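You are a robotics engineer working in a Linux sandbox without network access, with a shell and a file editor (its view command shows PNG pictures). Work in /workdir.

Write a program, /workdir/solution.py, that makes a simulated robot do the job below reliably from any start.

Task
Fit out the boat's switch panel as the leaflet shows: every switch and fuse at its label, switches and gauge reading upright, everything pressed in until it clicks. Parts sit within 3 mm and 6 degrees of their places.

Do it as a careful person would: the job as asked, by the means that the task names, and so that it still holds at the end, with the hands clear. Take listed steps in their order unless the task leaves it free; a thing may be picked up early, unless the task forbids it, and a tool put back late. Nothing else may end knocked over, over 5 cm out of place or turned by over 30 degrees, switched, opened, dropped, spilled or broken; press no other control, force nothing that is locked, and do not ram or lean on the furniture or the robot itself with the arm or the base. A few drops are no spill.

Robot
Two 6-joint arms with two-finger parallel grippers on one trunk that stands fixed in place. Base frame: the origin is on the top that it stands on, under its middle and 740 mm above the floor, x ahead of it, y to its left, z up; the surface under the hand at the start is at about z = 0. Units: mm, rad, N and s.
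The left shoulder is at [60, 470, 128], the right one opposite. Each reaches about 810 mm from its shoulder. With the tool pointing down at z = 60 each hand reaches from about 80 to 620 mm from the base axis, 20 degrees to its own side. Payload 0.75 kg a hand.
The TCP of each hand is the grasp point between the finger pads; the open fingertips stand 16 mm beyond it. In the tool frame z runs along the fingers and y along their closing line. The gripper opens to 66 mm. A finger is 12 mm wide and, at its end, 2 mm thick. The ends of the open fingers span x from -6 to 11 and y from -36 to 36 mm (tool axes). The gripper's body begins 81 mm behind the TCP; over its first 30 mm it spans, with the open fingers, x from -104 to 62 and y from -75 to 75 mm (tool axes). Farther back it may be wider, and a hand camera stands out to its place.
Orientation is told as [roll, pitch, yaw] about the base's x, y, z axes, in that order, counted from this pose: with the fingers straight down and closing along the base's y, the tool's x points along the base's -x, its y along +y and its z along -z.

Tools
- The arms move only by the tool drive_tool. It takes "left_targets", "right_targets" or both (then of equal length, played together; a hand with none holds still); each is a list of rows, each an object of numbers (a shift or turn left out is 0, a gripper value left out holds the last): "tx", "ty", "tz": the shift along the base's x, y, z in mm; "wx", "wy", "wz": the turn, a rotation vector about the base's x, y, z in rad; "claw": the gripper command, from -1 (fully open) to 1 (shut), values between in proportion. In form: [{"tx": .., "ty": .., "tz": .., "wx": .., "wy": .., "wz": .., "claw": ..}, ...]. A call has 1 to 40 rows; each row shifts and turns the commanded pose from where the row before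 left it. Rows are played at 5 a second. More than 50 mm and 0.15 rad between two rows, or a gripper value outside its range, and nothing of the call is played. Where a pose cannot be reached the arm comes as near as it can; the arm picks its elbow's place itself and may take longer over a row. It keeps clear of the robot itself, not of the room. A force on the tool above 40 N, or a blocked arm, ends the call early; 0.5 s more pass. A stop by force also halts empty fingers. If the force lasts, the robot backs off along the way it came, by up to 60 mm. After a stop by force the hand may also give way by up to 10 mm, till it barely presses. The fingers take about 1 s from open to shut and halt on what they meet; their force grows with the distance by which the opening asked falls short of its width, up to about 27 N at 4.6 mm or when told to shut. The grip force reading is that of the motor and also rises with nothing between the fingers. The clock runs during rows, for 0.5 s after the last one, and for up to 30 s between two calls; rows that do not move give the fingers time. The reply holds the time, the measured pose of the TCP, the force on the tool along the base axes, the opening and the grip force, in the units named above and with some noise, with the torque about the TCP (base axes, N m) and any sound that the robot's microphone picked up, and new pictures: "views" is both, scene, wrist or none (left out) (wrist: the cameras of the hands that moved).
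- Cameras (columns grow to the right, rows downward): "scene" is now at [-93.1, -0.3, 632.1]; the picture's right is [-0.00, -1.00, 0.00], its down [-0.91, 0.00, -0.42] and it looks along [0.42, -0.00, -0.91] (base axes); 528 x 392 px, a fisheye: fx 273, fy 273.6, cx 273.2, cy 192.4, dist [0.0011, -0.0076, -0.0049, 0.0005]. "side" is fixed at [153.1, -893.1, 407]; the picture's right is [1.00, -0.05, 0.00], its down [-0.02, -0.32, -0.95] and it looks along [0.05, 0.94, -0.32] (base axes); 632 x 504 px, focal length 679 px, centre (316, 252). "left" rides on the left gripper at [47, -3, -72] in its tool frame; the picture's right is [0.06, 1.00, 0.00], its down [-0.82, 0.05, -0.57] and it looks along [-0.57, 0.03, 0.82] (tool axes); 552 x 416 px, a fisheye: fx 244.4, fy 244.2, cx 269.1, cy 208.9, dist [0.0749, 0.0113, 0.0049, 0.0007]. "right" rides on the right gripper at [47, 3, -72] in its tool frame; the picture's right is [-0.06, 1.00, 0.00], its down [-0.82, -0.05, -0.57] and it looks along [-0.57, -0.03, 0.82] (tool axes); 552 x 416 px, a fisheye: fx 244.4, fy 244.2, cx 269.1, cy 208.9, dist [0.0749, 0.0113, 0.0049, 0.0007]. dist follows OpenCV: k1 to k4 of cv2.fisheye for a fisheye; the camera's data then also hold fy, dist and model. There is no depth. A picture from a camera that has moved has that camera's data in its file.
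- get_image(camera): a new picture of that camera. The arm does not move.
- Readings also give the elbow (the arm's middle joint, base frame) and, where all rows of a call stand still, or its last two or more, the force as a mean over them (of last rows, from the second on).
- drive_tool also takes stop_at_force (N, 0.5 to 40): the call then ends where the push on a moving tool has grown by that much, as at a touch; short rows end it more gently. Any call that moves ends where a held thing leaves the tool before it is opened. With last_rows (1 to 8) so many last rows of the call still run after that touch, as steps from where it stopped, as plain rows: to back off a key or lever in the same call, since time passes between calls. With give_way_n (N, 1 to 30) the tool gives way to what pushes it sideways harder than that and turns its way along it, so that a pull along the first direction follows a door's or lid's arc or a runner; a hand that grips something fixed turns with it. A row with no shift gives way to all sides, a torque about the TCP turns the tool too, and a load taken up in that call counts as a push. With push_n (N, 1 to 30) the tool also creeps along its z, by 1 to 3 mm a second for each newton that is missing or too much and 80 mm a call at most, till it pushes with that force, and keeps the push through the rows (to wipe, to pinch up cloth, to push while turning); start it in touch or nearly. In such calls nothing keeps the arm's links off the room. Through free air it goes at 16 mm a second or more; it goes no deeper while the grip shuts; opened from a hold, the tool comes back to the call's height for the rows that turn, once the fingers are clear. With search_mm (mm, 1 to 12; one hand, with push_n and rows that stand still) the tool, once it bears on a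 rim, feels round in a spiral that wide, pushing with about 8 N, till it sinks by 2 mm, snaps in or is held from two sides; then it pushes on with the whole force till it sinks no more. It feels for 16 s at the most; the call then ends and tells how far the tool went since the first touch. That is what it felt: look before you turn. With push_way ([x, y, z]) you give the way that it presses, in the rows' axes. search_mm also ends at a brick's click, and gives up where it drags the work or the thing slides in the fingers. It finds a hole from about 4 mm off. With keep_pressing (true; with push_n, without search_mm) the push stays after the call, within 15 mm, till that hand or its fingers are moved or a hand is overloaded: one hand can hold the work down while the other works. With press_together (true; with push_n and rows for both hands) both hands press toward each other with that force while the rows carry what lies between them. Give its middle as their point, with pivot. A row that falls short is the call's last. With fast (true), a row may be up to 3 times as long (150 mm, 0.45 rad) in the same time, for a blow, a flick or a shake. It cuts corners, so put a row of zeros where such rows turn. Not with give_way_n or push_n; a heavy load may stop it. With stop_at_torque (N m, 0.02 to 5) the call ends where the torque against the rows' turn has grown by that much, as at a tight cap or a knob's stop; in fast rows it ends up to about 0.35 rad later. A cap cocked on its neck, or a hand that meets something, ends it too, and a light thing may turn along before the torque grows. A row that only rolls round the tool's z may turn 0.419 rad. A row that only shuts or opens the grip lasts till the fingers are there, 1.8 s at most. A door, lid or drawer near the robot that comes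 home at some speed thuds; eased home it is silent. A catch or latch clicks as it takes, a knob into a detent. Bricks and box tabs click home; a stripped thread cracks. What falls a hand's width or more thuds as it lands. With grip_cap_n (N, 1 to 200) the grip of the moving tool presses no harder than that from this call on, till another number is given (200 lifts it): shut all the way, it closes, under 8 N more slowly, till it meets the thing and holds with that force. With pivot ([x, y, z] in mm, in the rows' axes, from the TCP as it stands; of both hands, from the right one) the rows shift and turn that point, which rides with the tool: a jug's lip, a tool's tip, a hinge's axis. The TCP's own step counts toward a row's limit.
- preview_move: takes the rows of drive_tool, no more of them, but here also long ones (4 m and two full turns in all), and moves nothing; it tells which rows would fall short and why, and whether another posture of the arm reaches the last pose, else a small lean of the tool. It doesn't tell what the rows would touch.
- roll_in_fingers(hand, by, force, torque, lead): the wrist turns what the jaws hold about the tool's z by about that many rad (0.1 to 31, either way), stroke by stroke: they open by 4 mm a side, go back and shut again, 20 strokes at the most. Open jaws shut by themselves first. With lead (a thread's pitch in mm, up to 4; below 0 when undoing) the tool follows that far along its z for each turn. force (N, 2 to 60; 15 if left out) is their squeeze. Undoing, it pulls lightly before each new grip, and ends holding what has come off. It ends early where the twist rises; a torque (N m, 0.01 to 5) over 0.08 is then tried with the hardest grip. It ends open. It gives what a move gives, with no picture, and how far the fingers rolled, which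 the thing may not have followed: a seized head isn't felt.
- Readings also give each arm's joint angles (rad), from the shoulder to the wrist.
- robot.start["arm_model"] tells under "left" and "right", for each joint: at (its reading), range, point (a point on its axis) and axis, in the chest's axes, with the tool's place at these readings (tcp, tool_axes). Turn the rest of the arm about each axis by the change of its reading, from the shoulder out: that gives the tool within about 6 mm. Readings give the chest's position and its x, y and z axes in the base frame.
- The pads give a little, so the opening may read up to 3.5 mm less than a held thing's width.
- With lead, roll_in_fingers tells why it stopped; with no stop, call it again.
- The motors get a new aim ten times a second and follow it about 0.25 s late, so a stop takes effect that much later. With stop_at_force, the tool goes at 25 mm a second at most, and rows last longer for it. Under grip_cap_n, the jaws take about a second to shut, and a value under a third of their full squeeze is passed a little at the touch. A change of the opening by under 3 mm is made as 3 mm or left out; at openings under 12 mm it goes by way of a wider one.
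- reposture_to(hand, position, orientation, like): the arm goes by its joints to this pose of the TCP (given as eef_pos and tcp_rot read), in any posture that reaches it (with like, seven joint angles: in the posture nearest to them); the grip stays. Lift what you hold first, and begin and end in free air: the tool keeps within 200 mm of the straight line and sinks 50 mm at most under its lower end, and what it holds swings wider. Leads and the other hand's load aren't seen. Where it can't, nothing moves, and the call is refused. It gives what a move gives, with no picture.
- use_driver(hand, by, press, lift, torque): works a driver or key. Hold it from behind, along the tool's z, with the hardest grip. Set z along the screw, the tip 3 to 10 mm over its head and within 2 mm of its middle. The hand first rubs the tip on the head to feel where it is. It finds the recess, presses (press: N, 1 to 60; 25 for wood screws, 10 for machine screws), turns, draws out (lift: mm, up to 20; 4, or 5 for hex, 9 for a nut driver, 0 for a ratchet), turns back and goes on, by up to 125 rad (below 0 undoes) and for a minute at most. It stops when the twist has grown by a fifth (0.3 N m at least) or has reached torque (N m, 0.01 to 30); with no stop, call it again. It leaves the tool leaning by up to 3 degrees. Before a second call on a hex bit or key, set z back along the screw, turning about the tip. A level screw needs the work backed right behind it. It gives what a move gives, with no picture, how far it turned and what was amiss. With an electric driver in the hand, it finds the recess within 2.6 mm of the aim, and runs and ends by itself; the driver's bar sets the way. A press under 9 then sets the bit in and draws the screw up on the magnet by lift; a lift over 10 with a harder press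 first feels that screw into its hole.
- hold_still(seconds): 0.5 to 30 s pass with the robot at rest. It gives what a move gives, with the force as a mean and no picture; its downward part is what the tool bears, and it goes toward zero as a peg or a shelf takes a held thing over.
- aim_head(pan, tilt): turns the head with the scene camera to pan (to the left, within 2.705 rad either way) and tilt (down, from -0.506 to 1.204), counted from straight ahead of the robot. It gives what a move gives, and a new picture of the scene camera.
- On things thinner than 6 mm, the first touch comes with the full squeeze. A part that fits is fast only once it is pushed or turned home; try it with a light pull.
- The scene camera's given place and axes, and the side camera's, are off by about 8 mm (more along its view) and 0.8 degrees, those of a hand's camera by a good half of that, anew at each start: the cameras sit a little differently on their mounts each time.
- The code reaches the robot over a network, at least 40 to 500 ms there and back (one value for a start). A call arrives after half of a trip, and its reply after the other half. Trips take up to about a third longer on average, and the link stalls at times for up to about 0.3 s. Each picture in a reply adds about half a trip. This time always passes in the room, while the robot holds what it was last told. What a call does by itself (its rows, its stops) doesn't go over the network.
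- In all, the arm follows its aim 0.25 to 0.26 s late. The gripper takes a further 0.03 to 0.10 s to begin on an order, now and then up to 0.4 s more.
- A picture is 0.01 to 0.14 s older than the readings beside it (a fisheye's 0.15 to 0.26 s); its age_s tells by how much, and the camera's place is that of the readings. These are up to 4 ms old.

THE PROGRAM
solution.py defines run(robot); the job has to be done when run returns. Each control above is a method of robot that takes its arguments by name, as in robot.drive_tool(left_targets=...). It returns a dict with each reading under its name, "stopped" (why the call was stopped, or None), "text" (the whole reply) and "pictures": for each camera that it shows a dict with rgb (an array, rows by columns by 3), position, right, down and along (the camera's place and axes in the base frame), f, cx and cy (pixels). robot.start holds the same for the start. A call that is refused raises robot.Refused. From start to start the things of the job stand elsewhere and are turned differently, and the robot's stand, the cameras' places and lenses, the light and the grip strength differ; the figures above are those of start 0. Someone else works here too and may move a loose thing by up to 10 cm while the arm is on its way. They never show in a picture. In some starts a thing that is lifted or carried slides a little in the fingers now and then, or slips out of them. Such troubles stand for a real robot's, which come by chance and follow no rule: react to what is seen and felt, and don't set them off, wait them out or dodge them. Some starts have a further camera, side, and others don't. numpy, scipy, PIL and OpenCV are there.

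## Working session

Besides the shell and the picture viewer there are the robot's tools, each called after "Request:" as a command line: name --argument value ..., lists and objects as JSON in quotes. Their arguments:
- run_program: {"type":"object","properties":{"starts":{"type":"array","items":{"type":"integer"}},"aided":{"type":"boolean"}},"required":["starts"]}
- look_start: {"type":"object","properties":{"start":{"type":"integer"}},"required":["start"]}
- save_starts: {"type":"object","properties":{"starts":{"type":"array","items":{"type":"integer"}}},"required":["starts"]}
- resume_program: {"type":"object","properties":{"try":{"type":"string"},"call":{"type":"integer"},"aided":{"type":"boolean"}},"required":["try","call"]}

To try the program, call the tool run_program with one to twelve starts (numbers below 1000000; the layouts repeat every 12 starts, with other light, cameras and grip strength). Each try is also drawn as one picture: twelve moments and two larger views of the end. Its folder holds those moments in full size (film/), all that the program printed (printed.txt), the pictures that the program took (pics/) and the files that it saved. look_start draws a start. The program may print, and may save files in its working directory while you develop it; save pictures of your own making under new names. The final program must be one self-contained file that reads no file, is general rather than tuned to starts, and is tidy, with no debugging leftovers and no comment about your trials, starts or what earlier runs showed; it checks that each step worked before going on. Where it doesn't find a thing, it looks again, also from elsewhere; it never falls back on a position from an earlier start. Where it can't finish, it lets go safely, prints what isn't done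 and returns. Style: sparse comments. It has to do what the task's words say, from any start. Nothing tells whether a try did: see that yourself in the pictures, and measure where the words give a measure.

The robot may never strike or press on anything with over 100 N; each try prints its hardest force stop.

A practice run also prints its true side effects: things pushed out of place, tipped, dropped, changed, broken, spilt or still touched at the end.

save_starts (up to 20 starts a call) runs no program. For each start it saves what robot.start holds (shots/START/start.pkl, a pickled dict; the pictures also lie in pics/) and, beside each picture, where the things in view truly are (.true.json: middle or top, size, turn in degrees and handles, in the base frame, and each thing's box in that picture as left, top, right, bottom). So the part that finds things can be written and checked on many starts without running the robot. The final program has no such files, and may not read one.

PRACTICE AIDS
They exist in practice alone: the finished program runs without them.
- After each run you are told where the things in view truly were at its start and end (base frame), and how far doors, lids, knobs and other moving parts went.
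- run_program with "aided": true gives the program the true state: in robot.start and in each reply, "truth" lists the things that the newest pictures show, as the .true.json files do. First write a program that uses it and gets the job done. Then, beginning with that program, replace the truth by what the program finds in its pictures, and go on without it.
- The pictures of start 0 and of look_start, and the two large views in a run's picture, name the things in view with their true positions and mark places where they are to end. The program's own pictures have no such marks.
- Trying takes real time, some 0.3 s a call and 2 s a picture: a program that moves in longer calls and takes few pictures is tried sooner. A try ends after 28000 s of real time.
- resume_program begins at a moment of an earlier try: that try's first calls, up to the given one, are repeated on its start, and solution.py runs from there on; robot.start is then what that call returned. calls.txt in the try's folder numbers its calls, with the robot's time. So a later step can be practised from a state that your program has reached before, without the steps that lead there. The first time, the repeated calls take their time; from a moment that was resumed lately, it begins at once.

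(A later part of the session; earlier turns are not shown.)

```bash
cd /workdir && cat src/e_arm.py src/f_parts.py
```

```text
# ---------------------------------------------------------------- moving an arm

MOUNTS = {"left": pose_of([48.5, -3.4, -71.5, -0.4885, -0.4617, 1.4589]),
          "right": pose_of([48.7, 3.0, -72.3, -0.4666, -0.4979, 1.5727])}
ROW = ("tx", "ty", "tz", "wx", "wy", "wz")
STIFFNESS = np.array([43, 260, 250, 10, 37, 10]) * 1e3  # N mm per rad
JOINTS = np.arange(6)


class Arm:
    """Poses are where the tool truly is: the joints' readings plus their calibrated offsets."""

    def __init__(self, robot, hand):
        self.robot, self.hand = robot, hand
        self.links = Links(robot.start, hand)
        self.offsets, self.mount, self.sounds = np.zeros(6), MOUNTS[hand], []
        self.lags = np.array([[-0.5, -26, -17, 0, 0, -0.5], [0.5, -2, -5, 0, 3.5, 0.5]]) * 1e-3  # turning back, forth
        self.vague = np.ones((2, 6))
        self.part = self.hold = self.width = None  # what it holds, that part's pose in the tool's frame, the gap
        self.side = np.sign(self.links.shoulder[1])
        self.home = flat(250, 430 * self.side, -0.3 * self.side, 200) @ DOWN
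        self.note(robot.start)
        self.aim = self.reading
        try:  # makes the commanded pose a known one
            self.note(robot.reposture_to(hand=hand, position=robot.start[hand + "_eef_pos"],
                                         orientation=robot.start[hand + "_tcp_rot"]))
        except robot.Refused:
            pass

    def note(self, reply):
        rot = Rotation.from_euler("xyz", reply[self.hand + "_tcp_rot"]).as_matrix()
        self.reading = frame(rot, reply[self.hand + "_eef_pos"]) @ DOWN
        at, q = self.reading[:3, 3], self.links.joints(self.reading)
        q += np.clip(np.delete(reply[self.hand + "_joint angles"], 2) - q, -0.004, 0.004) / 2
        self.angles = q + np.linalg.pinv(self.links.jacobian(q, at)[:3]) @ (at - self.links.tool(q)[:3, 3])
        self.opening = reply[self.hand + "_grip_width"]
        self.force = np.array(reply.get(self.hand + "_mean force", reply[self.hand + "_ft_force"]))
        self.sounds.append(str(reply.get("heard") or ""))
        self.reply = reply

    @property
    def pose(self):
        return self.links.tool(self.angles + self.offsets)

    @property
    def camera(self):
        return self.pose @ self.mount

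    def parked(self):
        return np.linalg.norm(self.pose[:3, 3] - self.home[:3, 3]) < 45

    def heard(self, sound, since):
        return any(sound in each for each in self.sounds[since:])

    def fingers(self):
        return finger_model(self.opening), inverse(self.mount)

    def drive(self, aims=(), opening=None, rest=1, look=False, **options):
        """Plays commanded joint angles as rows. Returns the picture if one is asked for."""
        rows = []
        for aim in map(self.links.tool, aims):
            move = between(self.aim, aim)
            n = 1 + int(max(np.linalg.norm(move[:3]) / 48, np.linalg.norm(move[3:]) / 0.145))
            rows += [dict(zip(ROW, (move / n).tolist()))] * n
            self.aim = aim
        rows += [{}] * rest
        if opening is not None:
            rows = [dict(row, claw=float(np.clip(1 - opening / 33, -1, 1))) for row in rows]
        while rows:
            part, rows = rows[:40], rows[40:]
            self.note(self.robot.drive_tool(**{self.hand + "_targets": part}, **options,
                                            views="wrist" if look and not rows else "none"))
            if self.reply["stopped"]:
                self.aim = self.reading
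                break
        if look:
            return Picture(self.reply["pictures"][self.hand]) if self.hand in self.reply["pictures"] else self.look()

    def look(self):
        return self.drive(look=True)

    def learn(self, moved):
        """Takes in how far the joints that have just turned freely came to rest from their commands."""
        side, sure = (moved > 0).astype(int), np.abs(moved) > 0.003
        gain = sure * self.vague[side, JOINTS] / (1 + self.vague[side, JOINTS])
        news = gain * np.clip(self.links.joints(self.aim) - self.angles - self.lags[side, JOINTS], -0.01, 0.01)
        alike = np.array([1, 0, 0.2, 1, 1, 1])
        self.lags[side, JOINTS] += news
        self.lags[1 - side, JOINTS] += alike * news
        self.vague[side, JOINTS] *= 1 - gain
        self.vague[1 - side, JOINTS] *= 1 - alike * gain
        self.vague += 0.01

    def follow(self, poses, free=True, **options):
        """Moves through true poses, each joint led by the lag that friction gives it."""
        first = last = self.angles
        lag, aims, way = self.links.joints(self.aim) - first, [], np.zeros(6)
        for pose in poses:
            q = self.links.joints(pose) - self.offsets
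            share = np.clip(np.abs(q - last) / 0.002, 0, 1)
            lag = lag + share * (np.where(q > last, self.lags[1], self.lags[0]) - lag)
            way = (q - last) + way * (way * (q - last) > 0)
            aims.append(q + lag)
            last = q
        picture = self.drive(aims, **options)
        self.vague = np.minimum(self.vague + 3 * np.abs(last - first).max(), 1.5)
        if free and not self.reply["stopped"]:
            self.learn(way * (np.abs(way) > 0.012))
        return picture

    def go(self, goal, step=25.0, **options):
        return self.follow(line(self.pose, goal, step), **options)

    def allows(self, poses):
        """Asks the robot whether it can follow these poses."""
        last, rows = self.aim, []
        for pose in poses[::-(1 + len(poses) // 40)][::-1]:
            aim = self.links.tool(self.links.joints(pose) - self.offsets)
            rows.append(dict(zip(ROW, between(last, aim).tolist())))
            last = aim
        try:
            return "every row is in reach" in self.robot.preview_move(**{self.hand + "_targets": rows})["text"]
        except self.robot.Refused:
            return False

    def reaches(self, pose, above=65):
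        return self.allows(sweep(self, raised(self.pose, 120), shift(z=above) @ pose) + [shift(z=above / 2) @ pose, shift(z=-8) @ pose])

    def relax(self, **options):
        """Takes the strain out of the joints, so that they do not creep."""
        return self.drive([self.angles + self.lags.mean(0)], **options)

    def step(self, change, **options):
        """Turns joints by small angles. As they stick, the light ones take a run-up and the shoulder lifts first."""
        before, rest, wanted = self.angles, self.lags.mean(0), self.angles + change
        short = (change != 0) & (np.abs(change) < 0.008)
        way = np.where(short & np.isin(JOINTS, (1, 2)), 1, np.sign(change))
        run_up = short * way * np.array([0.005, 0.006, 0.006, 0.009, 0.009, 0.009]) + short * (way != np.sign(change)) * -change
        lag = np.where(way == 0, rest, self.lags[(way > 0).astype(int), JOINTS])
        back = before - run_up + np.where(short, self.lags[(way < 0).astype(int), JOINTS], rest)
        self.drive([back, back] * int(short.any()) + [wanted + lag], **options)
        if not self.reply["stopped"]:
            self.learn(np.where(short, way, change))

    def settle(self, goal, within=1.0, tries=6):
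        """Closes in on a nearby pose, to within so many mm at the fingertips."""
        wanted = self.links.joints(goal) - self.offsets
        for attempt in range(tries + 1):
            error = wanted - self.angles
            slopes = self.links.jacobian(self.angles, apply(self.pose, (0, 0, 25))) * np.repeat([1, 60], 3)[:, None]
            miss, shares = np.linalg.norm(slopes @ error), np.abs(error) * np.linalg.norm(slopes, axis=0)
            if miss < within or attempt == tries or self.reply["stopped"]:
                return miss
            self.step(error * (shares > min(0.6 * within, 0.7 * shares.max())))

    def trim(self, point, target, within=0.25, tries=12):
        """Aims the wrist so that lowering the shoulder alone brings a point of the tool onto a target."""
        for attempt in range(tries + 1):
            at = apply(self.pose, point)
            slopes = self.links.jacobian(self.angles + self.offsets, at)[:3]
            change = np.zeros(6)
            change[[1, 3, 4]] = np.linalg.solve(slopes[:, [1, 3, 4]], target - at)
            change[1] = 0
            off = np.abs(change) * np.linalg.norm(slopes[:2], axis=0)
            wrong = off > within * (1 + attempt / tries)
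            if not wrong.any() or attempt == tries or self.reply["stopped"]:
                return np.linalg.norm(off)
            self.step(change * wrong)

    def dip(self, depth, beyond=0.0):
        """Lowers the hand by the shoulder alone, by so many mm and an angle beyond."""
        lever = -self.links.jacobian(self.angles, self.pose[:3, 3])[2, 1]
        q, change = self.angles + self.lags.mean(0), depth / lever + beyond
        q[1] = self.angles[1] + self.lags[1, 1]
        self.drive([q + (JOINTS == 1) * change * share for share in (0.6, 0.85, 1)])

    def bear(self, pose, point, forces, **options):
        """Holds a pose while a point of the tool exerts one force after the other."""
        q = self.links.joints(pose) - self.offsets
        strains = np.asarray(forces) @ self.links.jacobian(q, apply(self.links.tool(q), point))[:3] / STIFFNESS
        lags = self.lags.mean(0) + np.clip(strains / 0.004, -1, 1) * (self.lags[1] - self.lags[0]) / 2
        self.drive(q + lags + strains, **options)


class Calibration:
    """The panel's place, the joints' offsets and the cameras' mounts that best explain the views of the panel."""

    def __init__(self, arms, panel):
        self.arms, self.guess, self.panel, self.views = arms, panel, panel, []
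        self.mounts = [arm.mount for arm in arms]
        each = [0.025, 0.008, 0.008, 0.05, 0.04, 0.05, 0.3, 0.2, 0.4, 0.002, 0.0025, 0.001]
        self.prior = np.linalg.inv(spread(12, 12, 0.15, 0.0005, 0.0005, 0.025, *each * len(arms)))
        self.state, self.covariance = np.zeros(len(self.prior)), np.linalg.inv(self.prior)

    def slopes(self, arm, angles):
        """The camera's pose, and how each unknown moves it against the panel."""
        k, into = 6 + 12 * self.arms.index(arm), adjoint(inverse(self.panel))
        tool = arm.links.tool(angles + arm.offsets)
        slopes = np.zeros((6, len(self.state)))
        slopes[:, :6] = -np.eye(6)
        slopes[:, k:k + 6] = into @ arm.links.jacobian(angles + arm.offsets, np.zeros(3))
        slopes[:, k + 6:k + 12] = into @ adjoint(tool)
        return tool @ arm.mount, slopes

    def doubt(self, arm):
        slopes = self.slopes(arm, arm.angles)[1]
        return slopes @ self.covariance @ slopes.T

    def add(self, arm, fit):
        to_tool = adjoint(inverse(fit.pose) @ inverse(arm.mount))
        noise = 3 * np.linalg.inv(fit.information + 1e-6 * np.eye(6))
        noise += to_tool @ spread(0.2, 0.2, 0.2, 0.001, 0.001, 0.001) @ to_tool.T
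        self.views.append((arm, arm.angles, fit.pose, np.linalg.inv(noise)))
        for step in range(3):
            normal, pull = self.prior.copy(), -self.prior @ self.state
            for viewer, angles, seen, weight in self.views:
                camera, slopes = self.slopes(viewer, angles)
                error = vector_of(inverse(self.panel) @ camera @ seen)
                if step:
                    weight = weight / (1 + error @ weight @ error / 25)
                normal += slopes.T @ weight @ slopes
                pull -= slopes.T @ weight @ error
            self.covariance = np.linalg.inv(normal)
            self.state += self.covariance @ pull
            self.panel = self.guess @ pose_of(self.state[:6])
            for each, mount, own in zip(self.arms, self.mounts, self.state[6:].reshape(-1, 12)):
                each.offsets, each.mount = own[:6].copy(), pose_of(own[6:]) @ mount


# ---------------------------------------------------------------- the parts and the room around them

PAD = np.array([3.5, 0, 13])  # where the fingers grip, in the tool's frame
Grip = namedtuple("Grip", "pose width angle slant by_head")


class Thing:
    """Something loose. Its frame lies under its middle, z up and y toward the top of its writing."""

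    round = marked = seated = False
    tilts = (turn(),)  # in which it can rest

    def __init__(self, name, colour, solids):
        self.name, self.colour, self.solids, self.pose = name, colour, solids, None
        self.corners = np.vstack([solid.corners for solid in solids])
        self.size = np.ptp(self.corners, axis=0)
        self.centre = np.array([0, 0, self.size[2] / 2])
        self.radius = np.linalg.norm(self.corners - self.centre, axis=1).max()
        self.rests = [shift(*-apply(tilt, self.centre)[:2], -apply(tilt, self.corners)[:, 2].min()) @ tilt for tilt in self.tilts]

    @property
    def upright(self):
        return self.pose[2, 2] > 0.9

    def block(self):
        return self.pose @ shift(*self.centre), self.size / 2, self.size[0] / 2 * self.round


class Part(Thing):
    head = body = ()  # widths across y and x, and the height that the fingertips go to
    depth = 0.0  # above its seat where it starts to enter
    lean = 0.0  # on entering
    span = 0.0  # between the fingertips that press on its top

    def __init__(self, name, colour, solids, seat):
        super().__init__(name, colour, solids)
        self.seat, self.grips = shift(*seat), []
        for (*widths, tip), way in ((self.head, 1), (self.body, -1)):
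            for k, slant in itertools.product(range(0, 24, 1 if self.round else 6), np.arange(-1.2, 1.21, 0.1)):
                pad = shift(z=tip + way * (5.3 * abs(np.sin(slant)) + 3 * np.cos(slant))) @ turn(y=PI * (way < 0) - slant)
                self.grips.append(Grip(turn(z=k * PI / 12) @ pad @ DOWN @ shift(*-PAD), widths[k % 12 > 0], k * PI / 12,
                                       slant, way > 0))

    def seats(self):
        """The poses on the panel that count as its place."""
        return [self.seat @ turn(z=k * PI / 12) for k in range(24 if self.round and not self.marked else 1)]


class Switch(Part):
    head, body = (39, 22.2, 26.5), (35.6, 20, 14)
    depth, span, marked = 21.5, 13, True
    tilts = turn(), turn(y=1.48), turn(x=1.38), turn(y=PI)


class Fuse(Part):
    head, body, depth = (5.2, 19.2, 12), (5.2, 19.2, 15), 7.0
    tilts = turn(), turn(x=PI / 2)

    def seats(self):
        return [self.seat, self.seat @ turn(z=PI)]


class Gauge(Part):
    head, body = (35.5, 35.5, 27), (28.1, 28.1, 15)
    depth, lean, span, round, marked = 24.0, 0.1, 26, True, True
    tilts = turn(), turn(y=1.41), turn(y=PI)


class Outlet(Part):
    head, body = (35.9, 35.9, 32), (28.3, 28.3, 15)
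    depth, lean, span, round = 30.0, 0.1, 26, True
    tilts = turn(), turn(y=1.445), turn(y=PI)


class Cap(Part):
    head, body = (13.3, 13.3, 13), (19.3, 19.3, 6)
    depth, lean, round = 7.8, 0.1, True
    tilts = turn(), turn(y=0.97), turn(y=2.17), turn(y=PI)


def parts_list():
    """In the leaflet's order."""
    parts = [Switch(f"{name} switch", rgb, switch_model(rgb), (x, 10, -20)) for (name, rgb), x in zip(SWITCHES.items(), COLUMNS)]
    parts += [Fuse(f"{name} fuse", rgb, fuse_model(rgb), (x, -32, 1)) for (name, rgb), x in zip(FUSES.items(), COLUMNS)]
    return parts + [Gauge("gauge", DIAL, gauge_model(), (107, 29, -24)), Outlet("outlet", (55, 55, 56), outlet_model(), (107, -29, -30)),
                    Cap("dust cap", RUBBER, cap_model(RUBBER), (107, -29, 0.8))]


def hand_points(opening):
    """Points on the gripper's skin, in the tool's frame."""
    points = []
    for t, side in itertools.product((0, 0.05, 0.1, 0.16, 0.23, 0.3, 0.4, 0.5, 0.65, 0.8, 1), (1, -1)):
        xs, z = np.linspace(-1.6 - 27 * t, 9.1 + 16 * t, 5), 16 - 72 * t
        points += [(x, side * (opening / 2 + 1.5 + 35 * t), z) for x in xs]
        points += [(x, side * (opening / 2 + 7 * t), z) for x in xs[::4]]
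    for xs, ys, zs in (((-36, 36, 4), (-79, 79, 9), (-78, -112)), ((40, 66, 2), (-16, 16, 3), (-66, -95)),
                       ((-108, -50, 4), (-30, 30, 3), (-81, -160)), ((-35, 35, 2), (-35, 35, 2), (-160, -230))):
        points += itertools.product(np.linspace(*xs), np.linspace(*ys), zs)
    return np.array(points)


def corner_distance(a, b):
    return np.hypot(np.maximum(a, 0), np.maximum(b, 0)) + np.minimum(np.maximum(a, b), 0)


class Room:
    """Where everything is, as far as it has been seen."""

    def __init__(self, shoulders):
        self.parts, self.shoulders = parts_list(), shoulders
        self.stand = Thing("fuse stand", WOOD, [box(180, 50, 0, 14, WOOD)])
        self.panel = self.leaflet = None

    def loose(self, without=None):
        return [thing for thing in (self.stand, *self.parts) if thing.pose is not None and thing is not without]

    def floor(self, point, without=None):
        """The height of what a thing would lie on there."""
        tops = [(self.panel, (146, 60), PLATE_Z)] + [(self.stand.pose, (90, 25), 14)] * (self.stand in self.loose(without))
        return max([z for pose, half, z in tops if np.all(np.abs(apply(inverse(pose), point)[:2]) < half)], default=0)

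    def slotted(self, pose):
        """Whether a fuse in this pose stands in the stand."""
        return pose[2, 2] > 0.9 and abs(pose[2, 3] - 7) < 4

    def blocks(self, without=None):
        """Obstacles as pose, half size and corner radius."""
        blocks = [(shift(z=-50), (2000, 2000, 50), 0), (np.eye(4), (52, 52, 100), 52), (turn(y=-0.26), (40, 40, 700), 40),
                  (self.panel @ shift(z=-24), (148.5, 60, 24), 0), (self.panel @ shift(z=-45), (160, 64, 3), 0),
                  (self.panel @ shift(-29, -32, 5), (98, 6.6, 5), 0)]
        blocks += [(shift(x, y), (86, 86, 210), 86) for x, y, _ in self.shoulders]
        if self.leaflet is not None:
            blocks.append((self.leaflet @ LEANING @ shift(0, 148, -60), (220, 160, 70), 0))
        return blocks + [thing.block() for thing in self.loose(without)]

    def gaps(self, poses, points, without=None, limit=16):
        """For each pose and obstacle, how near the points come to it."""
        poses, blocks = np.asarray(poses), self.blocks(without)
        cloud = points @ poses[:, :3, :3].transpose(0, 2, 1) + poses[:, None, :3, 3]
        low, high, gaps = cloud.min(0), cloud.max(0), np.full((len(poses), len(blocks)), float(limit))
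        for k, (pose, half, corner) in enumerate(blocks):
            extent = np.abs(pose[:3, :3]) @ half + limit
            near = np.all((low < pose[:3, 3] + extent) & (high > pose[:3, 3] - extent), 1)
            if near.any():
                out = np.abs((cloud[:, near] - pose[:3, 3]) @ pose[:3, :3]) - half + (corner, corner, 0)
                side = corner_distance(out[..., 0], out[..., 1]) - corner
                gaps[:, k] = np.minimum(corner_distance(side, out[..., 2]).min(1), limit)
        return gaps

    def scene(self, camera, without=None):
        """What a camera should see, the panel first."""
        known = [(PANEL, self.panel), (LEAFLET, self.leaflet), (POLE, turn())]
        known += [(ARM_FOOT, shift(x, y)) for x, y, _ in self.shoulders]
        known += [(thing.solids, thing.pose) for thing in self.loose(without)]
        return [(solids, inverse(camera) @ pose) for solids, pose in known if pose is not None]
```

```bash
cd /workdir && cat src/g_plan.py src/h_find.py
```

```text
# ---------------------------------------------------------------- choosing grips and ways

Plan = namedtuple("Plan", "arm grip opening goal to_seat")


def raised(pose, height):
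    return shift(z=max(0, height - pose[2, 3])) @ pose


def sweep(arm, start, goal):
    """Poses from start to goal with the joints turning evenly, never below the straight line."""
    first, last = arm.links.joints(start), arm.links.joints(goal)
    n = 2 + int(max(np.linalg.norm(goal[:3, 3] - start[:3, 3]) / 26, np.abs(last - first).max() / 0.1))
    return [raised(arm.links.tool(first + (last - first) * s), start[2, 3] + (goal[2, 3] - start[2, 3]) * s)
            for s in np.linspace(0, 1, n + 1)[1:]]


def route(room, arm, goal, opening):
    """A way up, across and down that clears everything, as low as may be; None if there is none."""
    start, points = arm.pose, hand_points(max(opening, arm.opening))
    if arm.part:
        points = np.vstack([points, apply(arm.hold, arm.part.corners[::3])])
    for detour, height in itertools.product((False, True), (0, 70, 85, 100, 115, 130, 150, 180, 220)):
        stops = [raised(start, height), *[arm.home] * detour, raised(goal, height)]
        across = [stops[0]] + [pose for a, b in zip(stops, stops[1:]) for pose in sweep(arm, a, b)]
        short = np.linalg.norm(goal[:2, 3] - start[:2, 3]) < 12 and np.abs(between(start, goal)[3:]).max() < 0.2
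        gaps = room.gaps(across, points, arm.part, 60).min(0)
        clear = gaps.min() > 3 if short else gaps.min() > 14 and gaps[0] > 50
        if clear and min(map(arm.links.slack, across[1:])) > min(0, arm.links.slack(start) - 0.01):
            way = line(start, across[0], 15) + across + across[-1:] + line(across[-1], goal, 15)
            if arm.allows(way):
                return way
    return None


def strain(arm, pose):
    """How ill a pose suits an arm, which also has to come at it from above."""
    cost = 0
    for each in (pose, shift(z=65) @ pose):
        q, slack = arm.links.joints(each), arm.links.slack(each)
        if slack < 0.07:
            return np.inf
        cost += 1.5 * max(0, 0.85 - q[2] + arm.links.crank) + 2 * max(0, 0.3 - slack)
    return cost


def crowding(room, part, poses, opening):
    """How tight it is around the fingers in each pose."""
    points = hand_points(opening)
    gaps = np.minimum(room.gaps(poses, points, part), room.gaps(shift(z=30) @ poses, points, part))
    return np.where(gaps.min(1) < 1.2, np.inf, 2.5 * np.exp(-np.maximum(gaps, 0) / 2).sum(1))


def ratings(room, arms, part, pose, grips, spare):
    """For each arm and grip, the cost of holding a part that lies in a pose."""
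    tools = pose @ np.array([grip.pose for grip in grips])
    widths, costs = np.array([grip.width for grip in grips]), np.full(len(grips), np.inf)
    steep = (tools[:, 2, 2] < -np.cos(0.98)) & (np.abs(tools[:, 2, 1]) < 0.3)
    for width in set(widths[steep]):
        chosen = steep & (widths == width)
        costs[chosen] = crowding(room, part, tools[chosen], width + spare) + 8 * np.abs(tools[chosen, 2, 1])
    return np.array([[cost + strain(arm, tool) if cost < np.inf else cost for cost, tool in zip(costs, tools)] for arm in arms])


def free_spots(room, part):
    """Clear places on the table, the best first."""
    spots = np.array([shift(x, y, 20) for x in range(60, 441, 20) for y in range(-300, 301, 20)])
    gaps = room.gaps(spots, np.zeros((1, 3)), part, 90)[:, 1:].min(1)
    side = np.sign(apply(room.panel, part.seat[:3, 3])[1] + 1e-9)
    reach = np.linalg.norm(spots[:, :2, 3] - (60, 470 * side), axis=1)
    costs = -gaps + 0.25 * np.abs(reach - 360) + 0.05 * np.linalg.norm(spots[:, :2, 3] - part.pose[:2, 3], axis=1)
    chosen = []
    for k in np.argsort(costs):
        if gaps[k] > 45 and all(np.linalg.norm(spots[k, :2, 3] - other) > 70 for other in chosen):
            chosen.append(spots[k, :2, 3])
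    return chosen[:5]


def goals_for(room, part):
    """Sets of poses to take a part to: its seat, failing that the table, where it can be taken anew."""
    if isinstance(part, Fuse) or part.upright:
        yield [room.panel @ seat for seat in part.seats()], True
    if not isinstance(part, Fuse):
        for ways in [part.rests[:1]] + [part.rests[1:-1]] * bool(part.pose[2, 2] < -0.5):
            for x, y in free_spots(room, part):
                yield [flat(x, y, yaw_of(room.panel) + k * PI / 6) @ rest for k in range(12) for rest in ways], False


def plan_for(room, arms, part):
    """The cheapest way to take a part on toward its seat."""
    spares = (14, 8, 5)
    taking = np.array([ratings(room, arms, part, part.pose, part.grips, spare) + 0.08 * (14 - spare) for spare in spares])
    usable = np.flatnonzero(np.isfinite(taking).any((0, 1)))
    for goals, to_seat in goals_for(room, part) if len(usable) else ():
        limit = 0.95 if isinstance(part, Fuse) else 0.55
        picked = [k for k in usable if not to_seat or part.grips[k].by_head and abs(part.grips[k].slant) < limit]
        if not picked:
            continue
        grips = [part.grips[k] for k in picked]
        costs = np.array([ratings(room, arms, part, goal, grips, 8) for goal in goals])
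        costs += taking.min(0)[:, picked] + [1.2 * abs(grip.slant) + 1.0 * (grip.width != part.head[0]) for grip in grips]
        if not part.round:
            costs += np.array([0.4 * np.linalg.norm(between(part.pose, goal)[3:]) for goal in goals])[:, None, None]
        refused = set()
        for g, a, k in zip(*np.unravel_index(np.argsort(costs, None), costs.shape)):
            arm, grip = arms[a], grips[k]
            if costs[g, a, k] == np.inf or len(refused) > 40:
                break
            ends = {(a, k, None): part.pose @ grip.pose, (a, k, g): goals[g] @ grip.pose}
            for key, tool in ends.items():
                if key not in refused and not arm.reaches(tool):
                    refused.add(key)
                if key in refused:
                    break
            else:
                return Plan(arm, grip, grip.width + spares[taking[:, a, picked[k]].argmin()], goals[g], to_seat)
    return None


def viewpoints(room, arms, point, height=105):
    """Arms and tool poses that show a point to the hand's camera, the easiest first, each from another side."""
    choices = []
    for arm, yaw, pitch in itertools.product(arms, np.arange(0, 2 * PI, PI / 6), (0, -0.25, 0.25)):
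        pose = flat(*point[:2], yaw, point[2] + height) @ shift(-15 - 200 * pitch) @ turn(y=-pitch) @ DOWN
        if room.gaps([pose], hand_points(66)).min() > 15:
            roll = abs(arm.links.joints(pose)[5] - arm.angles[5])
            choices.append((strain(arm, shift(z=-45) @ pose) + 2 * abs(pitch) + 0.1 * roll, yaw, arm, pose))
    used = []
    for cost, yaw, arm, pose in sorted(choices, key=lambda each: each[0]):
        if cost < np.inf and all(abs(wrap(yaw - other)) > 1.2 for other in used) and arm.reaches(pose, 10):
            used.append(yaw)
            yield arm, pose


# ---------------------------------------------------------------- finding things

def evidence(real, ground, colour):
    """From -1 where a colour is not the one sought to 1 where it is; 0 where the background has that colour."""
    weight = 0.15 if np.linalg.norm(tint(colour)) > 0.2 else 0.6

    def features(rgb):
        return tint(np.maximum(rgb, 0)) + weight * np.log(np.maximum(rgb, 0) + 30).mean(-1, keepdims=True)

    way, got = features(colour) - features(ground), features(real) - features(ground)
    size = np.linalg.norm(way, axis=-1) + 1e-3
    share = np.clip(np.sum(got * way, -1) / size ** 2, 0, 1.5)
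    off = np.linalg.norm(got - share[..., None] * way, axis=-1) / (0.06 + 0.25 * size * np.maximum(share, 0.5))
    return (2 * np.clip((share - 0.15) / 0.55, 0, 1) * np.exp(-off ** 2 / 2) - 1) * np.clip(size / 0.1 - 0.7, 0, 1)


def best_of(scored):
    return max(scored, key=lambda each: each[0])


def grid(xs, ys):
    return np.stack(np.meshgrid(xs, ys), -1)


class View:
    """A picture, its camera's true pose and what rides with the camera. Colours are balanced by the table's."""

    def __init__(self, room, picture, camera, riders=(), gain=1.0):
        self.room, self.picture, self.camera, self.riders = room, picture, camera, list(riders)
        self.up, self.gain = camera[2, :3], gain
        pixels = grid(*(np.arange(10, size - 10, 10) for size in picture.size))
        rays = picture.rays(pixels).reshape(-1, 3)
        x, y, _ = self.meet(rays, 0).T
        bare = (render(self.scene(), rays, self.up, TABLE)[2] < 0) & picture.shows(pixels).ravel()
        bare &= (rays @ self.up < -0.3) & (np.abs(x - 200) < 250) & (np.abs(y) < 400)
        if bare.sum() > 80:
            colours = picture.rgb[pixels[..., 1], pixels[..., 0]].reshape(-1, 3)[bare].astype(float)
            low, high = np.percentile(colours.sum(1), (45, 85))
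            self.gain = TABLE / np.median(colours[(colours.sum(1) >= low) & (colours.sum(1) <= high)], 0)
        picture.image = (picture.rgb * self.gain).astype(np.float32)

    def scene(self, without=None):
        return self.room.scene(self.camera, without) + self.riders

    def meet(self, rays, height):
        rays = rays @ self.camera[:3, :3].T
        return self.camera[:3, 3] + rays * ((height - self.camera[2, 3]) / np.minimum(rays[..., 2:], -1e-3))

    def pixel(self, point):
        return self.picture.project(apply(inverse(self.camera), point))

    def candidates(self, thing):
        """Rays toward the likeliest blots of the thing's colour."""
        points = np.dstack([grid(np.arange(-100, 560, 2.0), np.arange(-460, 460, 2.0)), np.full((460, 330), 20.0)])
        pixels = self.pixel(points)
        shown = self.picture.shows(pixels)
        rays = unit(apply(inverse(self.camera), points[shown]))
        blots = np.zeros(shown.shape, np.float32)
        blots[shown] = np.maximum(0, evidence(self.picture.sample(pixels)[shown], render(self.scene(thing), rays, self.up, TABLE)[1], thing.colour))
        width = np.sqrt(thing.size[0] * thing.size[1]) / 6
        blots = cv2.GaussianBlur(blots, (0, 0), width) - cv2.GaussianBlur(blots, (0, 0), 2.5 * width)
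        peaks = np.argwhere((blots == cv2.dilate(blots, np.ones((9, 9)))) & (blots > max(0.05, 0.3 * blots.max())))
        return [unit(apply(inverse(self.camera), points[i, j])) for i, j in sorted(peaks, key=lambda p: -blots[tuple(p)])[:4]]

    def guesses(self, thing, ray, rests):
        """The best pose along a ray for each way of resting, with its rough score."""
        for rest, floor in itertools.product(rests, (0, 14, PLATE_Z)):
            slotted = isinstance(thing, Fuse) and rest is thing.rests[0]
            height = floor - 7 * slotted + apply(rest, thing.centre)[2]
            middle = self.meet(ray, height)
            if self.room.floor(middle, thing) != floor or slotted and floor != 14:
                continue
            patch, best = Patch(self, thing, middle), (-np.inf,)
            yaws = np.arange(0, 2 * PI, PI / 10) if abs(rest[2, 2]) < 0.9 else [0] if thing.round else np.arange(0, PI, PI / 16)
            for yaw in [yaw_of(self.room.stand.pose) + PI / 2] if slotted else yaws:
                pose = flat(*middle[:2], yaw, floor - 7 * slotted) @ rest
                score, towards = patch.slide(pose)
                if score > best[0]:
                    best = score, shift(*self.meet(towards, height) - middle) @ pose
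            yield best

    def refine(self, thing, pose, doubt=3.0):
        """Fits the edges of a resting thing. Returns how well it then explains the picture, and its pose."""
        middle = apply(pose, thing.centre)
        spin = 1e-4 if thing.round and abs(pose[2, 2]) > 0.99 else 0.1
        height, rock = (3, 0.15) if middle[2] > PLATE_Z + 2 and not thing.seated else (0.4, 0.005 + 0.04 * (abs(pose[2, 2]) < 0.99))
        into = adjoint(inverse(pose) @ shift(*middle))
        covariance = into @ spread(doubt, doubt, height, rock, rock, spin) @ into.T
        reach = int(np.clip(2.2 * doubt * self.picture.focal[0] / np.linalg.norm(middle - self.camera[:3, 3]), 3, 14))
        fit = Fit(self.picture, thing.solids, inverse(self.camera) @ pose, covariance, self.scene(thing), self.up, TABLE,
                  (reach, reach // 4 + 2, 3))
        pose = self.camera @ fit.pose
        return self.rate(thing, pose) * (0.75 + 0.25 * min(1, fit.quality / 0.6)), pose

    def rate(self, thing, pose):
        return Patch(self, thing, apply(pose, thing.centre)).rate(pose)

    def shows(self, thing, pose):
        patch = Patch(self, thing, apply(pose, thing.centre))
        kinds, depth = patch.masks(pose)
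        return np.sum((kinds < 3) & patch.shown & (depth < patch.depth + 0.5)) > 0.6 * np.sum(kinds < 3)

    def track(self, thing, pose):
        """Finds a thing again near a pose."""
        middle = apply(pose, thing.centre)
        patch, rough = Patch(self, thing, middle), []
        for yaw in [0] if thing.round and abs(pose[2, 2]) > 0.99 else (0, 0.12, -0.12, 0.25, -0.25):
            turned = flat(*middle[:2], yaw) @ shift(*-middle[:2]) @ pose
            score, towards = patch.slide(turned)
            rough.append((score - 20 * abs(yaw), shift(*self.meet(towards, middle[2]) - middle) @ turned))
        return self.refine(thing, best_of(rough)[1])

    def find(self, thing):
        """Finds a thing anywhere in the picture; upright is the likelier way to rest."""
        best, rays = (0.0, None), self.candidates(thing)
        for rests, odds in ((thing.rests[:1], 1), (thing.rests[1:], 0.8)):
            if best[0] < 0.62:
                rough = [(self.rate(thing, pose), pose) for ray in rays for _, pose in self.guesses(thing, ray, rests)]
                fine = [self.refine(thing, pose) for score, pose in sorted(rough, key=lambda each: -each[0])[:3] if score > 0.1]
                best = best_of([best] + [(odds * score, pose) for score, pose in fine])
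        return best

    def upright(self, part, pose):
        """The pose turned about the part's axis as the marks on its top say, and how clear they are."""
        top = pose @ shift(z=part.size[2])
        if not part.marked or unit(self.camera[:3, 3] - top[:3, 3]) @ top[:3, 2] < 0.4:
            return 0.0, pose
        if part.round:
            args = self.picture, self.camera, dial_model(), (11.6, 11.6)
            score, seen = match_from_above(*args, top, 2.0, np.radians(np.arange(0, 360, 4)), 0.4)
            score, seen = match_from_above(*args, seen, 0.8, np.radians(np.arange(-4, 4.1, 0.5)), 0.2)
            return score, pose @ turn(z=yaw_of(inverse(top) @ seen))
        face = np.log(plan_view(self.picture, self.camera, top, (5, 14), 1.0)[0].clip(0) + 30)
        plain = np.median(face[[6, 7, 8, -7, -8, -9]], (0, 1))
        low, high = (np.percentile(np.linalg.norm(end - plain, axis=-1).mean(0), 20) for end in (face[:3], face[-3:]))
        return abs(high - low) / (high + low + 0.1), pose @ turn(z=PI * (low > high))


class Patch:
    """The part of a picture around a thing, as evidence for its own colour and for its dark body."""

    def __init__(self, view, thing, middle):
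        self.view, self.thing = view, thing
        distance = np.linalg.norm(middle - view.camera[:3, 3])
        self.step = thing.radius / 15 * view.picture.focal[0] / distance
        pixels = view.pixel(middle) + self.step * grid(*[np.arange(-27, 28)] * 2)
        self.rays, self.shown = view.picture.rays(pixels), view.picture.shows(pixels)
        depth, ground, _ = render(view.scene(thing), self.rays.reshape(-1, 3), view.up, TABLE)
        self.depth, real = depth.reshape(self.shown.shape), view.picture.sample(pixels)
        free = self.shown & (self.depth > distance - thing.radius)
        ground = ground.reshape(real.shape)
        real = real * np.clip(np.median((ground.sum(2) / (real.sum(2) + 1))[free]) if free.any() else 1, 0.85, 1.6)
        self.signs = [(free * evidence(real, ground, colour)).astype(np.float32) for colour in (thing.colour, DARK)]
        self.kinds = np.array([0 if tuple(solid.colours[0]) == thing.colour else 1 if solid.colours[0].max() < 70 else 2
                               for solid in thing.solids] + [3])

    def masks(self, pose):
        seen = inverse(self.view.camera) @ pose
        depth, colour, owner = render([([solid], seen) for solid in self.thing.solids], self.rays.reshape(-1, 3), self.view.up, TABLE)
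        kinds = self.kinds[owner]
        kinds[(kinds == 0) & (min(self.thing.colour) > 200) & (colour.min(1) < 170)] = 2  # white in the shade tells nothing
        return kinds.reshape(self.shown.shape), depth.reshape(self.shown.shape)

    def slide(self, pose):
        kinds = self.masks(pose)[0][9:-9, 9:-9]
        sums = sum(cv2.matchTemplate(sign, (kinds == k).astype(np.float32), cv2.TM_CCORR) for k, sign in enumerate(self.signs))
        _, score, _, (x, y) = cv2.minMaxLoc(sums)
        return score, self.rays[y + 18, x + 18]

    def rate(self, pose):
        """About 1 where the thing's colours fill its outline and do not spill over it."""
        kinds, depth = self.masks(pose)
        visible = self.shown & (depth < self.depth + 0.5)
        away = cv2.distanceTransform((kinds == 3).astype(np.uint8), cv2.DIST_L2, 3) - 1 / self.step
        score = area = 0
        for k, weight in enumerate((1, 0.5 * (1 in self.kinds))):
            score += weight * self.signs[k][visible & (kinds == k)].sum()
            area += weight * max(np.sum(visible & (kinds == k)), 0.4 * np.sum(kinds == k))
        return (score - np.maximum(self.signs[0], 0)[(away > 1) & (away < 6)].sum()) / max(area, 1)


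def find_leaflet(view):
    """The leaning board's pose, by the pattern of its pictures."""
    template = cv2.GaussianBlur(top_view(PRINT, (230, 170), 5.0).mean(2), (0, 0), 1.5)[::3, ::3].ravel()
    points = apply(LEANING, np.c_[grid(np.arange(-230, 231, 15), np.arange(-19, 322, 15)).reshape(-1, 2), 0 * template])
    grey = cv2.GaussianBlur(np.log(view.picture.image.mean(2) + 30), (0, 0), 3)

    def best(places):
        scores = []
        for chunk in np.array_split(np.array(places), 1 + len(places) // 500):
            x, y, yaw = chunk.T[..., None]
            pixels = view.pixel(np.stack([x + np.cos(yaw) * points[:, 0] - np.sin(yaw) * points[:, 1],
                                          y + np.sin(yaw) * points[:, 0] + np.cos(yaw) * points[:, 1], 0 * x + points[:, 2]], -1))
            shown = view.picture.shows(pixels)
            values = cv2.remap(grey, *np.moveaxis(pixels, -1, 0).astype(np.float32), cv2.INTER_LINEAR)
            shown &= values > np.log(100)
            count = shown.sum(1, keepdims=True) + 1e-6
            a, b = (shown * (v - np.sum(v * shown, 1, keepdims=True) / count) for v in (values, template))
            scores.append(np.sum(a * b, 1) / np.sqrt(np.sum(a * a + 1e-3, 1) * np.sum(b * b, 1) + 1e-6) * np.sqrt(shown.mean(1)))
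        return np.concatenate(scores).max(), places[np.concatenate(scores).argmax()]

    facing = yaw_of(view.room.panel)
    places = [(*apply(view.room.panel, (x, y, 0))[:2], facing + yaw)
              for x in range(-300, 301, 20) for y in range(80, 461, 20) for yaw in np.arange(-0.6, 0.61, 0.15)]
    score, place = best(places)
    score, place = best([np.add(place, d) for d in itertools.product(range(-15, 16, 5), range(-15, 16, 5), np.arange(-0.1, 0.11, 0.025))])
    return score, flat(*place)
```

```bash
cd /workdir && cat src/i_eyes.py debug.py
```

```text
# ---------------------------------------------------------------- keeping track of the room

FOUND = 0.42  # the least rating of a thing that is really there


class Trouble(Exception):
    """A step has not worked out."""


class Eyes:
    def __init__(self, robot, room, arms):
        self.robot, self.room, self.arms = robot, room, arms
        self.calibration, self.gains = None, {}

    def view(self, arm, picture, with_load=True):
        riders = [arm.fingers()] + ([(arm.part.solids, inverse(arm.mount) @ arm.hold)] if arm.part and with_load else [])
        view = View(self.room, picture, arm.camera, riders, self.gains.get(arm, 1.0))
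        self.gains[arm] = view.gain
        return view

    def overview(self, pan=0.0, tilt=1.2):
        """A view from the head, whose place the panel tells better than its mount does."""
        reply = self.robot.aim_head(pan=pan, tilt=tilt)
        picture = Picture(reply["pictures"]["scene"])
        keep("scene", None, None, reply, "scene", self.room)  #D
        if self.room.panel is None:
            return picture
        guess = inverse(picture.pose) @ self.room.panel
        into = adjoint(inverse(guess))
        start = match_from_above(picture, picture.pose, PANEL, (156, 66), self.room.panel, 36, np.radians(np.arange(-3, 3.1)), 1.5)[1]
        fit = Fit(picture, PANEL, guess, into @ spread(8, 8, 16, 0.012, 0.012, 0.012) @ into.T, self.room.scene(picture.pose)[1:],
                  start=inverse(picture.pose) @ start)
        log("overview", fit.quality)  #D
        return View(self.room, picture, self.room.panel @ inverse(fit.pose) if fit.quality > 0.4 else picture.pose)

    def find_panel(self):
        for pan, tilt in ((0, 1.2), (0, 0.9), (0.6, 1.0), (-0.6, 1.0)):
            score, pose = find_panel(self.overview(pan, tilt))
            log("find panel", score)  #D
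            if score > 0.55:
                self.room.panel, self.calibration = pose, Calibration(self.arms, pose)
                return
        raise Trouble("the panel is not to be seen")

    def find_leaflet(self):
        self.room.leaflet = None
        score, pose = find_leaflet(self.overview())
        log("leaflet", score, pose[:2, 3])  #D
        self.room.leaflet = pose if score > 0.35 else None

    def fit_mount(self, arm, picture):
        """The camera's place on the hand, from the fingers that it sees."""
        guess, into = inverse(MOUNTS[arm.hand]), adjoint(MOUNTS[arm.hand])
        covariance = into @ spread(3.5, 3.5, 6, 0.006, 0.006, 0.006) @ into.T
        fits = [Fit(picture, finger_model(arm.opening), guess, covariance, up=-guess[:3, 2], reaches=(20, 10, 5, 3),
                    start=shift(x, y) @ guess) for x, y in ((0, 0), (6, 0), (-6, 0), (0, 6), (0, -6))]
        arm.mount = inverse(max(fits, key=lambda fit: fit.support).pose)

    def fit_panel(self, arm, picture):
        """Refines the calibration. Returns the panel's pose as it is seen from here, or None."""
        view, doubt = self.view(arm, picture), self.calibration.doubt(arm)
        guess, covariance, reaches = self.room.panel, 4 * doubt + spread(0.5, 0.5, 0.5, 0.003, 0.003, 0.003), (6, 3)
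        if np.trace(doubt[:3, :3]) > 9:
            guess = match_from_above(picture, arm.camera, PANEL, (156, 66), guess, 40, np.radians(np.arange(-9, 9.1, 1.5)), 2.0, view.riders)[1]
            covariance, reaches = spread(8, 8, 8, 0.05, 0.05, 0.03), (14, 8, 4, 3)
        fit = Fit(picture, PANEL, inverse(arm.camera) @ guess, covariance, view.scene()[1:], ground=TABLE, reaches=reaches)
        log("panel q %.2f sup %d" % (fit.quality, fit.support), vector_of(inverse(self.room.panel) @ arm.camera @ fit.pose) * DEG)  #D
        keep("panel", arm, arm.part, arm.reply, arm.hand, self.room)  #D
        if fit.quality < 0.55 or fit.support < 70:
            return None
        self.calibration.add(arm, fit)
        before, self.room.panel = self.room.panel, self.calibration.panel
        for part in self.room.parts:
            if part.seated:
                part.pose = self.room.panel @ inverse(before) @ part.pose
        return arm.camera @ fit.pose

    def place(self, thing, pose):
        """Notes a thing's new pose; the stand and the fuses in it move as one."""
        stand = self.room.stand
        group = [stand] + [part for part in self.room.loose() if isinstance(part, Fuse) and self.room.slotted(part.pose)]
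        if thing in group and thing.pose is not None and pose is not None and (thing is stand or self.room.slotted(pose)):
            pose = pose @ turn(z=PI * (pose[:3, 0] @ thing.pose[:3, 0] < 0))
            move = pose @ inverse(thing.pose) if thing is stand else shift(*(pose - thing.pose)[:2, 3])
            for each in group:
                each.pose = move @ each.pose
        thing.pose = pose

    def search(self, view, things):
        """Looks for things all over a view; the best match claims its place first."""
        for attempt in range(2):
            found = sorted(((*view.find(thing), thing) for thing in things), key=lambda each: -each[0])
            log("search", *["%s %.2f" % (t.name, q) for q, _, t in found])  #D
            things = []
            for score, pose, thing in found:
                if score > FOUND and view.rate(thing, pose) > FOUND:
                    self.place(thing, view.upright(thing, pose)[1] if view.riders else pose)
                elif score > FOUND:
                    things.append(thing)

    def survey(self, pan=0.0, tilt=1.2):
        """Brings the places of the loose things up to date by the head's camera."""
        view, stand = self.overview(pan, tilt), self.room.stand
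        score, pose = view.find(stand)
        log("stand", score)  #D
        if score > 0.3 and (stand.pose is None or np.linalg.norm(pose[:3, 3] - stand.pose[:3, 3]) > 8):
            self.place(stand, pose)
        large = [part for part in self.room.parts if not part.seated and not isinstance(part, Fuse)]
        for part in large:
            if part.pose is not None and view.shows(part, part.pose) and view.track(part, part.pose)[0] < FOUND:
                part.pose = None
        self.search(view, [part for part in large if part.pose is None])

    def inspect(self, arm, picture, part):
        """Measures a part and its neighbours from close by. Returns whether the part was found."""
        view, middle = self.view(arm, picture), apply(part.pose, part.centre)
        near = [other for other in self.room.parts if other is not part and other.pose is not None and not other.seated
                and np.linalg.norm(apply(other.pose, other.centre) - middle) < 85 and view.shows(other, other.pose)]
        for each in [part] + near:
            score, pose = view.track(each, each.pose)
            slotted = isinstance(each, Fuse) and self.room.slotted(each.pose)
            if not slotted and (score < 0.55 or each is part and not each.upright):
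                score, pose = best_of([(score, pose), view.find(each)])
            if each is part:  #D
                log("pre", score, pose is not None and vector_of(inverse(each.pose) @ pose) * DEG)  #D
                keep("pre", arm, part, arm.reply, arm.hand, self.room)  #D
            elif score < 0.55:  #D
                log("neighbour", each.name, score)  #D
            if score > FOUND - 0.12 * (pose is not None and np.linalg.norm(between(each.pose, pose)[:3]) < 6):
                clear, turned = view.upright(each, pose)
                self.place(each, turned if clear > 0.3 else pose)
                if each is part and each.marked:  #D
                    log("marks", clear, np.degrees(yaw_of(inverse(pose) @ turned)))  #D
            elif each is part:
                self.place(each, each.pose if slotted else None)
                return False
        self.search(view, [other for other in self.room.parts if other.pose is None and not isinstance(other, Fuse)])
        return True

    def fit_held(self, arm, picture):
        """Measures how a part sits in the fingers."""
        part, view = arm.part, self.view(arm, picture, with_load=False)
        guess, into = inverse(arm.mount) @ arm.hold, adjoint(inverse(arm.hold) @ shift(*PAD))

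        def fit(sigmas, reaches, start=guess):
            return Fit(picture, part.solids, guess, into @ spread(*sigmas) @ into.T, view.scene(part), view.up, TABLE, reaches, start)

        best = fit((1, 0.3, 0.4, 0.01, 0.02, 0.015), (8, 4, 3))
        starts = [inverse(arm.mount) @ shift(*PAD) @ shift(z=z) @ turn(y=y) @ shift(*-PAD) @ arm.hold
                  for z, y in ((0, 0), (3, 0), (-3, 0), (0, 0.2), (0, -0.2))]
        slid = max((fit((3, 0.3, 3, 0.01, 0.2, 0.015), (12, 6, 3), start) for start in starts), key=lambda each: each.support)
        apart = np.sqrt(np.mean(np.square(slid.edges.offsets(guess) - slid.edges.offsets(slid.pose)))) if slid.support else 0
        log("  apart", apart, view.rate(part, arm.camera @ best.pose), view.rate(part, arm.camera @ slid.pose))  #D
        log("  hold q %.2f" % best.quality, vector_of(inverse(arm.hold) @ arm.mount @ best.pose) * DEG, "slid %.2f" % (slid.support / (best.support + 1e-6)), vector_of(inverse(arm.hold) @ arm.mount @ slid.pose) * DEG)  #D
        if apart > 2.5 and slid.support > 1.3 * best.support + 2:
            best = slid
        clear, pose = view.upright(part, arm.camera @ best.pose)
        arm.hold = inverse(arm.pose) @ pose if clear > 0.3 else arm.mount @ best.pose
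        keep("held", arm, arm.part, arm.reply, arm.hand, self.room)  #D

    def fit_seated(self, arm, picture, part):
        """Measures a part that should be in its seat. Returns its offset from there, or None."""
        panel = self.fit_panel(arm, picture)
        view, panel = self.view(arm, picture), self.room.panel if panel is None else panel
        into = adjoint(shift(z=-part.depth))
        covariance = into @ spread(0.6, 0.6, 2, 0.05, 0.05, 0.04 * (not part.round) + 1e-4) @ into.T
        seat = min((panel @ seat for seat in part.seats()), key=lambda seat: np.linalg.norm(between(seat, part.pose)[3:]))
        guess = inverse(arm.camera) @ seat
        fit = max((Fit(picture, part.solids, guess, covariance, view.scene(part), view.up, TABLE, start=guess @ shift(z=z))
                   for z in (0, 3, 6)), key=lambda each: each.support)
        clear, pose = view.upright(part, arm.camera @ fit.pose)
        offset = vector_of(inverse(seat) @ (pose if clear > 0.3 else arm.camera @ fit.pose))
        there = view.rate(part, pose) > 0.25 or fit.quality > 0.45
        log("  sits q %.2f rate %.2f marks %.2f" % (fit.quality, view.rate(part, pose), clear), offset * DEG)  #D
        part.pose = self.room.panel @ inverse(panel) @ seat @ pose_of(offset) if there else None
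        keep("sits", arm, part, arm.reply, arm.hand, self.room)  #D
        return offset if there else None
import pickle,sys,time,traceback
np.set_printoptions(precision=1,suppress=True,linewidth=200)
DEG=np.array([1,1,1,57.3,57.3,57.3]); KEPT=[]; TRACE=[]
def log(*a): print(*[('%.2f'%x if isinstance(x,float) else ' '.join(str(x).split())) for x in a],flush=True)
def keep(tag,a,part,reply,cam,room):
    if tag in('held','pre','sits') and reply.get('truth'):
        X=a.pose@a.hold if tag=='held' else part.pose
        for t in reply['truth']:
            if X is not None and t['name'].replace('rocker ','').endswith(part.name): log('   TRUE',tag,t['centre']-apply(X,part.centre),'tilt',t['tilt'],round(np.degrees(tilt_of(X))),'yaw',round(wrap(t['yaw']-np.degrees(yaw_of(X)),180)))
    if cam in reply['pictures']: KEPT.append(dict(tag=tag,cam=cam,time=reply['time'],pic=reply['pictures'][cam],truth=reply.get('truth'),part=part and part.name,tool=a and a.pose,mount=a and a.mount,opening=a and a.opening,hold=a.hold if a and a.part else None,panel=room.panel,stand=room.stand.pose,leaflet=room.leaflet,poses={p.name:p.pose for p in room.parts}))
_note=Arm.note
def note(self,reply):
    _note(self,reply)
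    st=[f.name for f in traceback.extract_stack(limit=7)[:-2]]
    TRACE.append(dict(time=reply['time'],hand=self.hand,by=st,aim=self.links.joints(self.aim) if hasattr(self,'aim') else None,q=self.angles,lags=self.lags.copy(),force=self.force,opening=self.opening,pose=self.pose,stopped=reply.get('stopped')))
    if reply.get('heard'): log('   ***',reply['heard'],reply['time'])
    if reply.get('stopped'): log('   STOP',reply['stopped'],reply['time'])
Arm.note=note
_run=run
def run(robot):
    t0=time.process_time()
    with open('out.txt','w') as sys.stdout:
        try: _run(robot)
        except Exception: traceback.print_exc(file=sys.stdout); sys.__stdout__.write('CRASH\n')
        finally: pickle.dump(KEPT,open('log.pkl','wb')); pickle.dump(TRACE,open('trace.pkl','wb')); print('cpu',round(time.process_time()-t0))
    sys.stdout=sys.__stdout__
```

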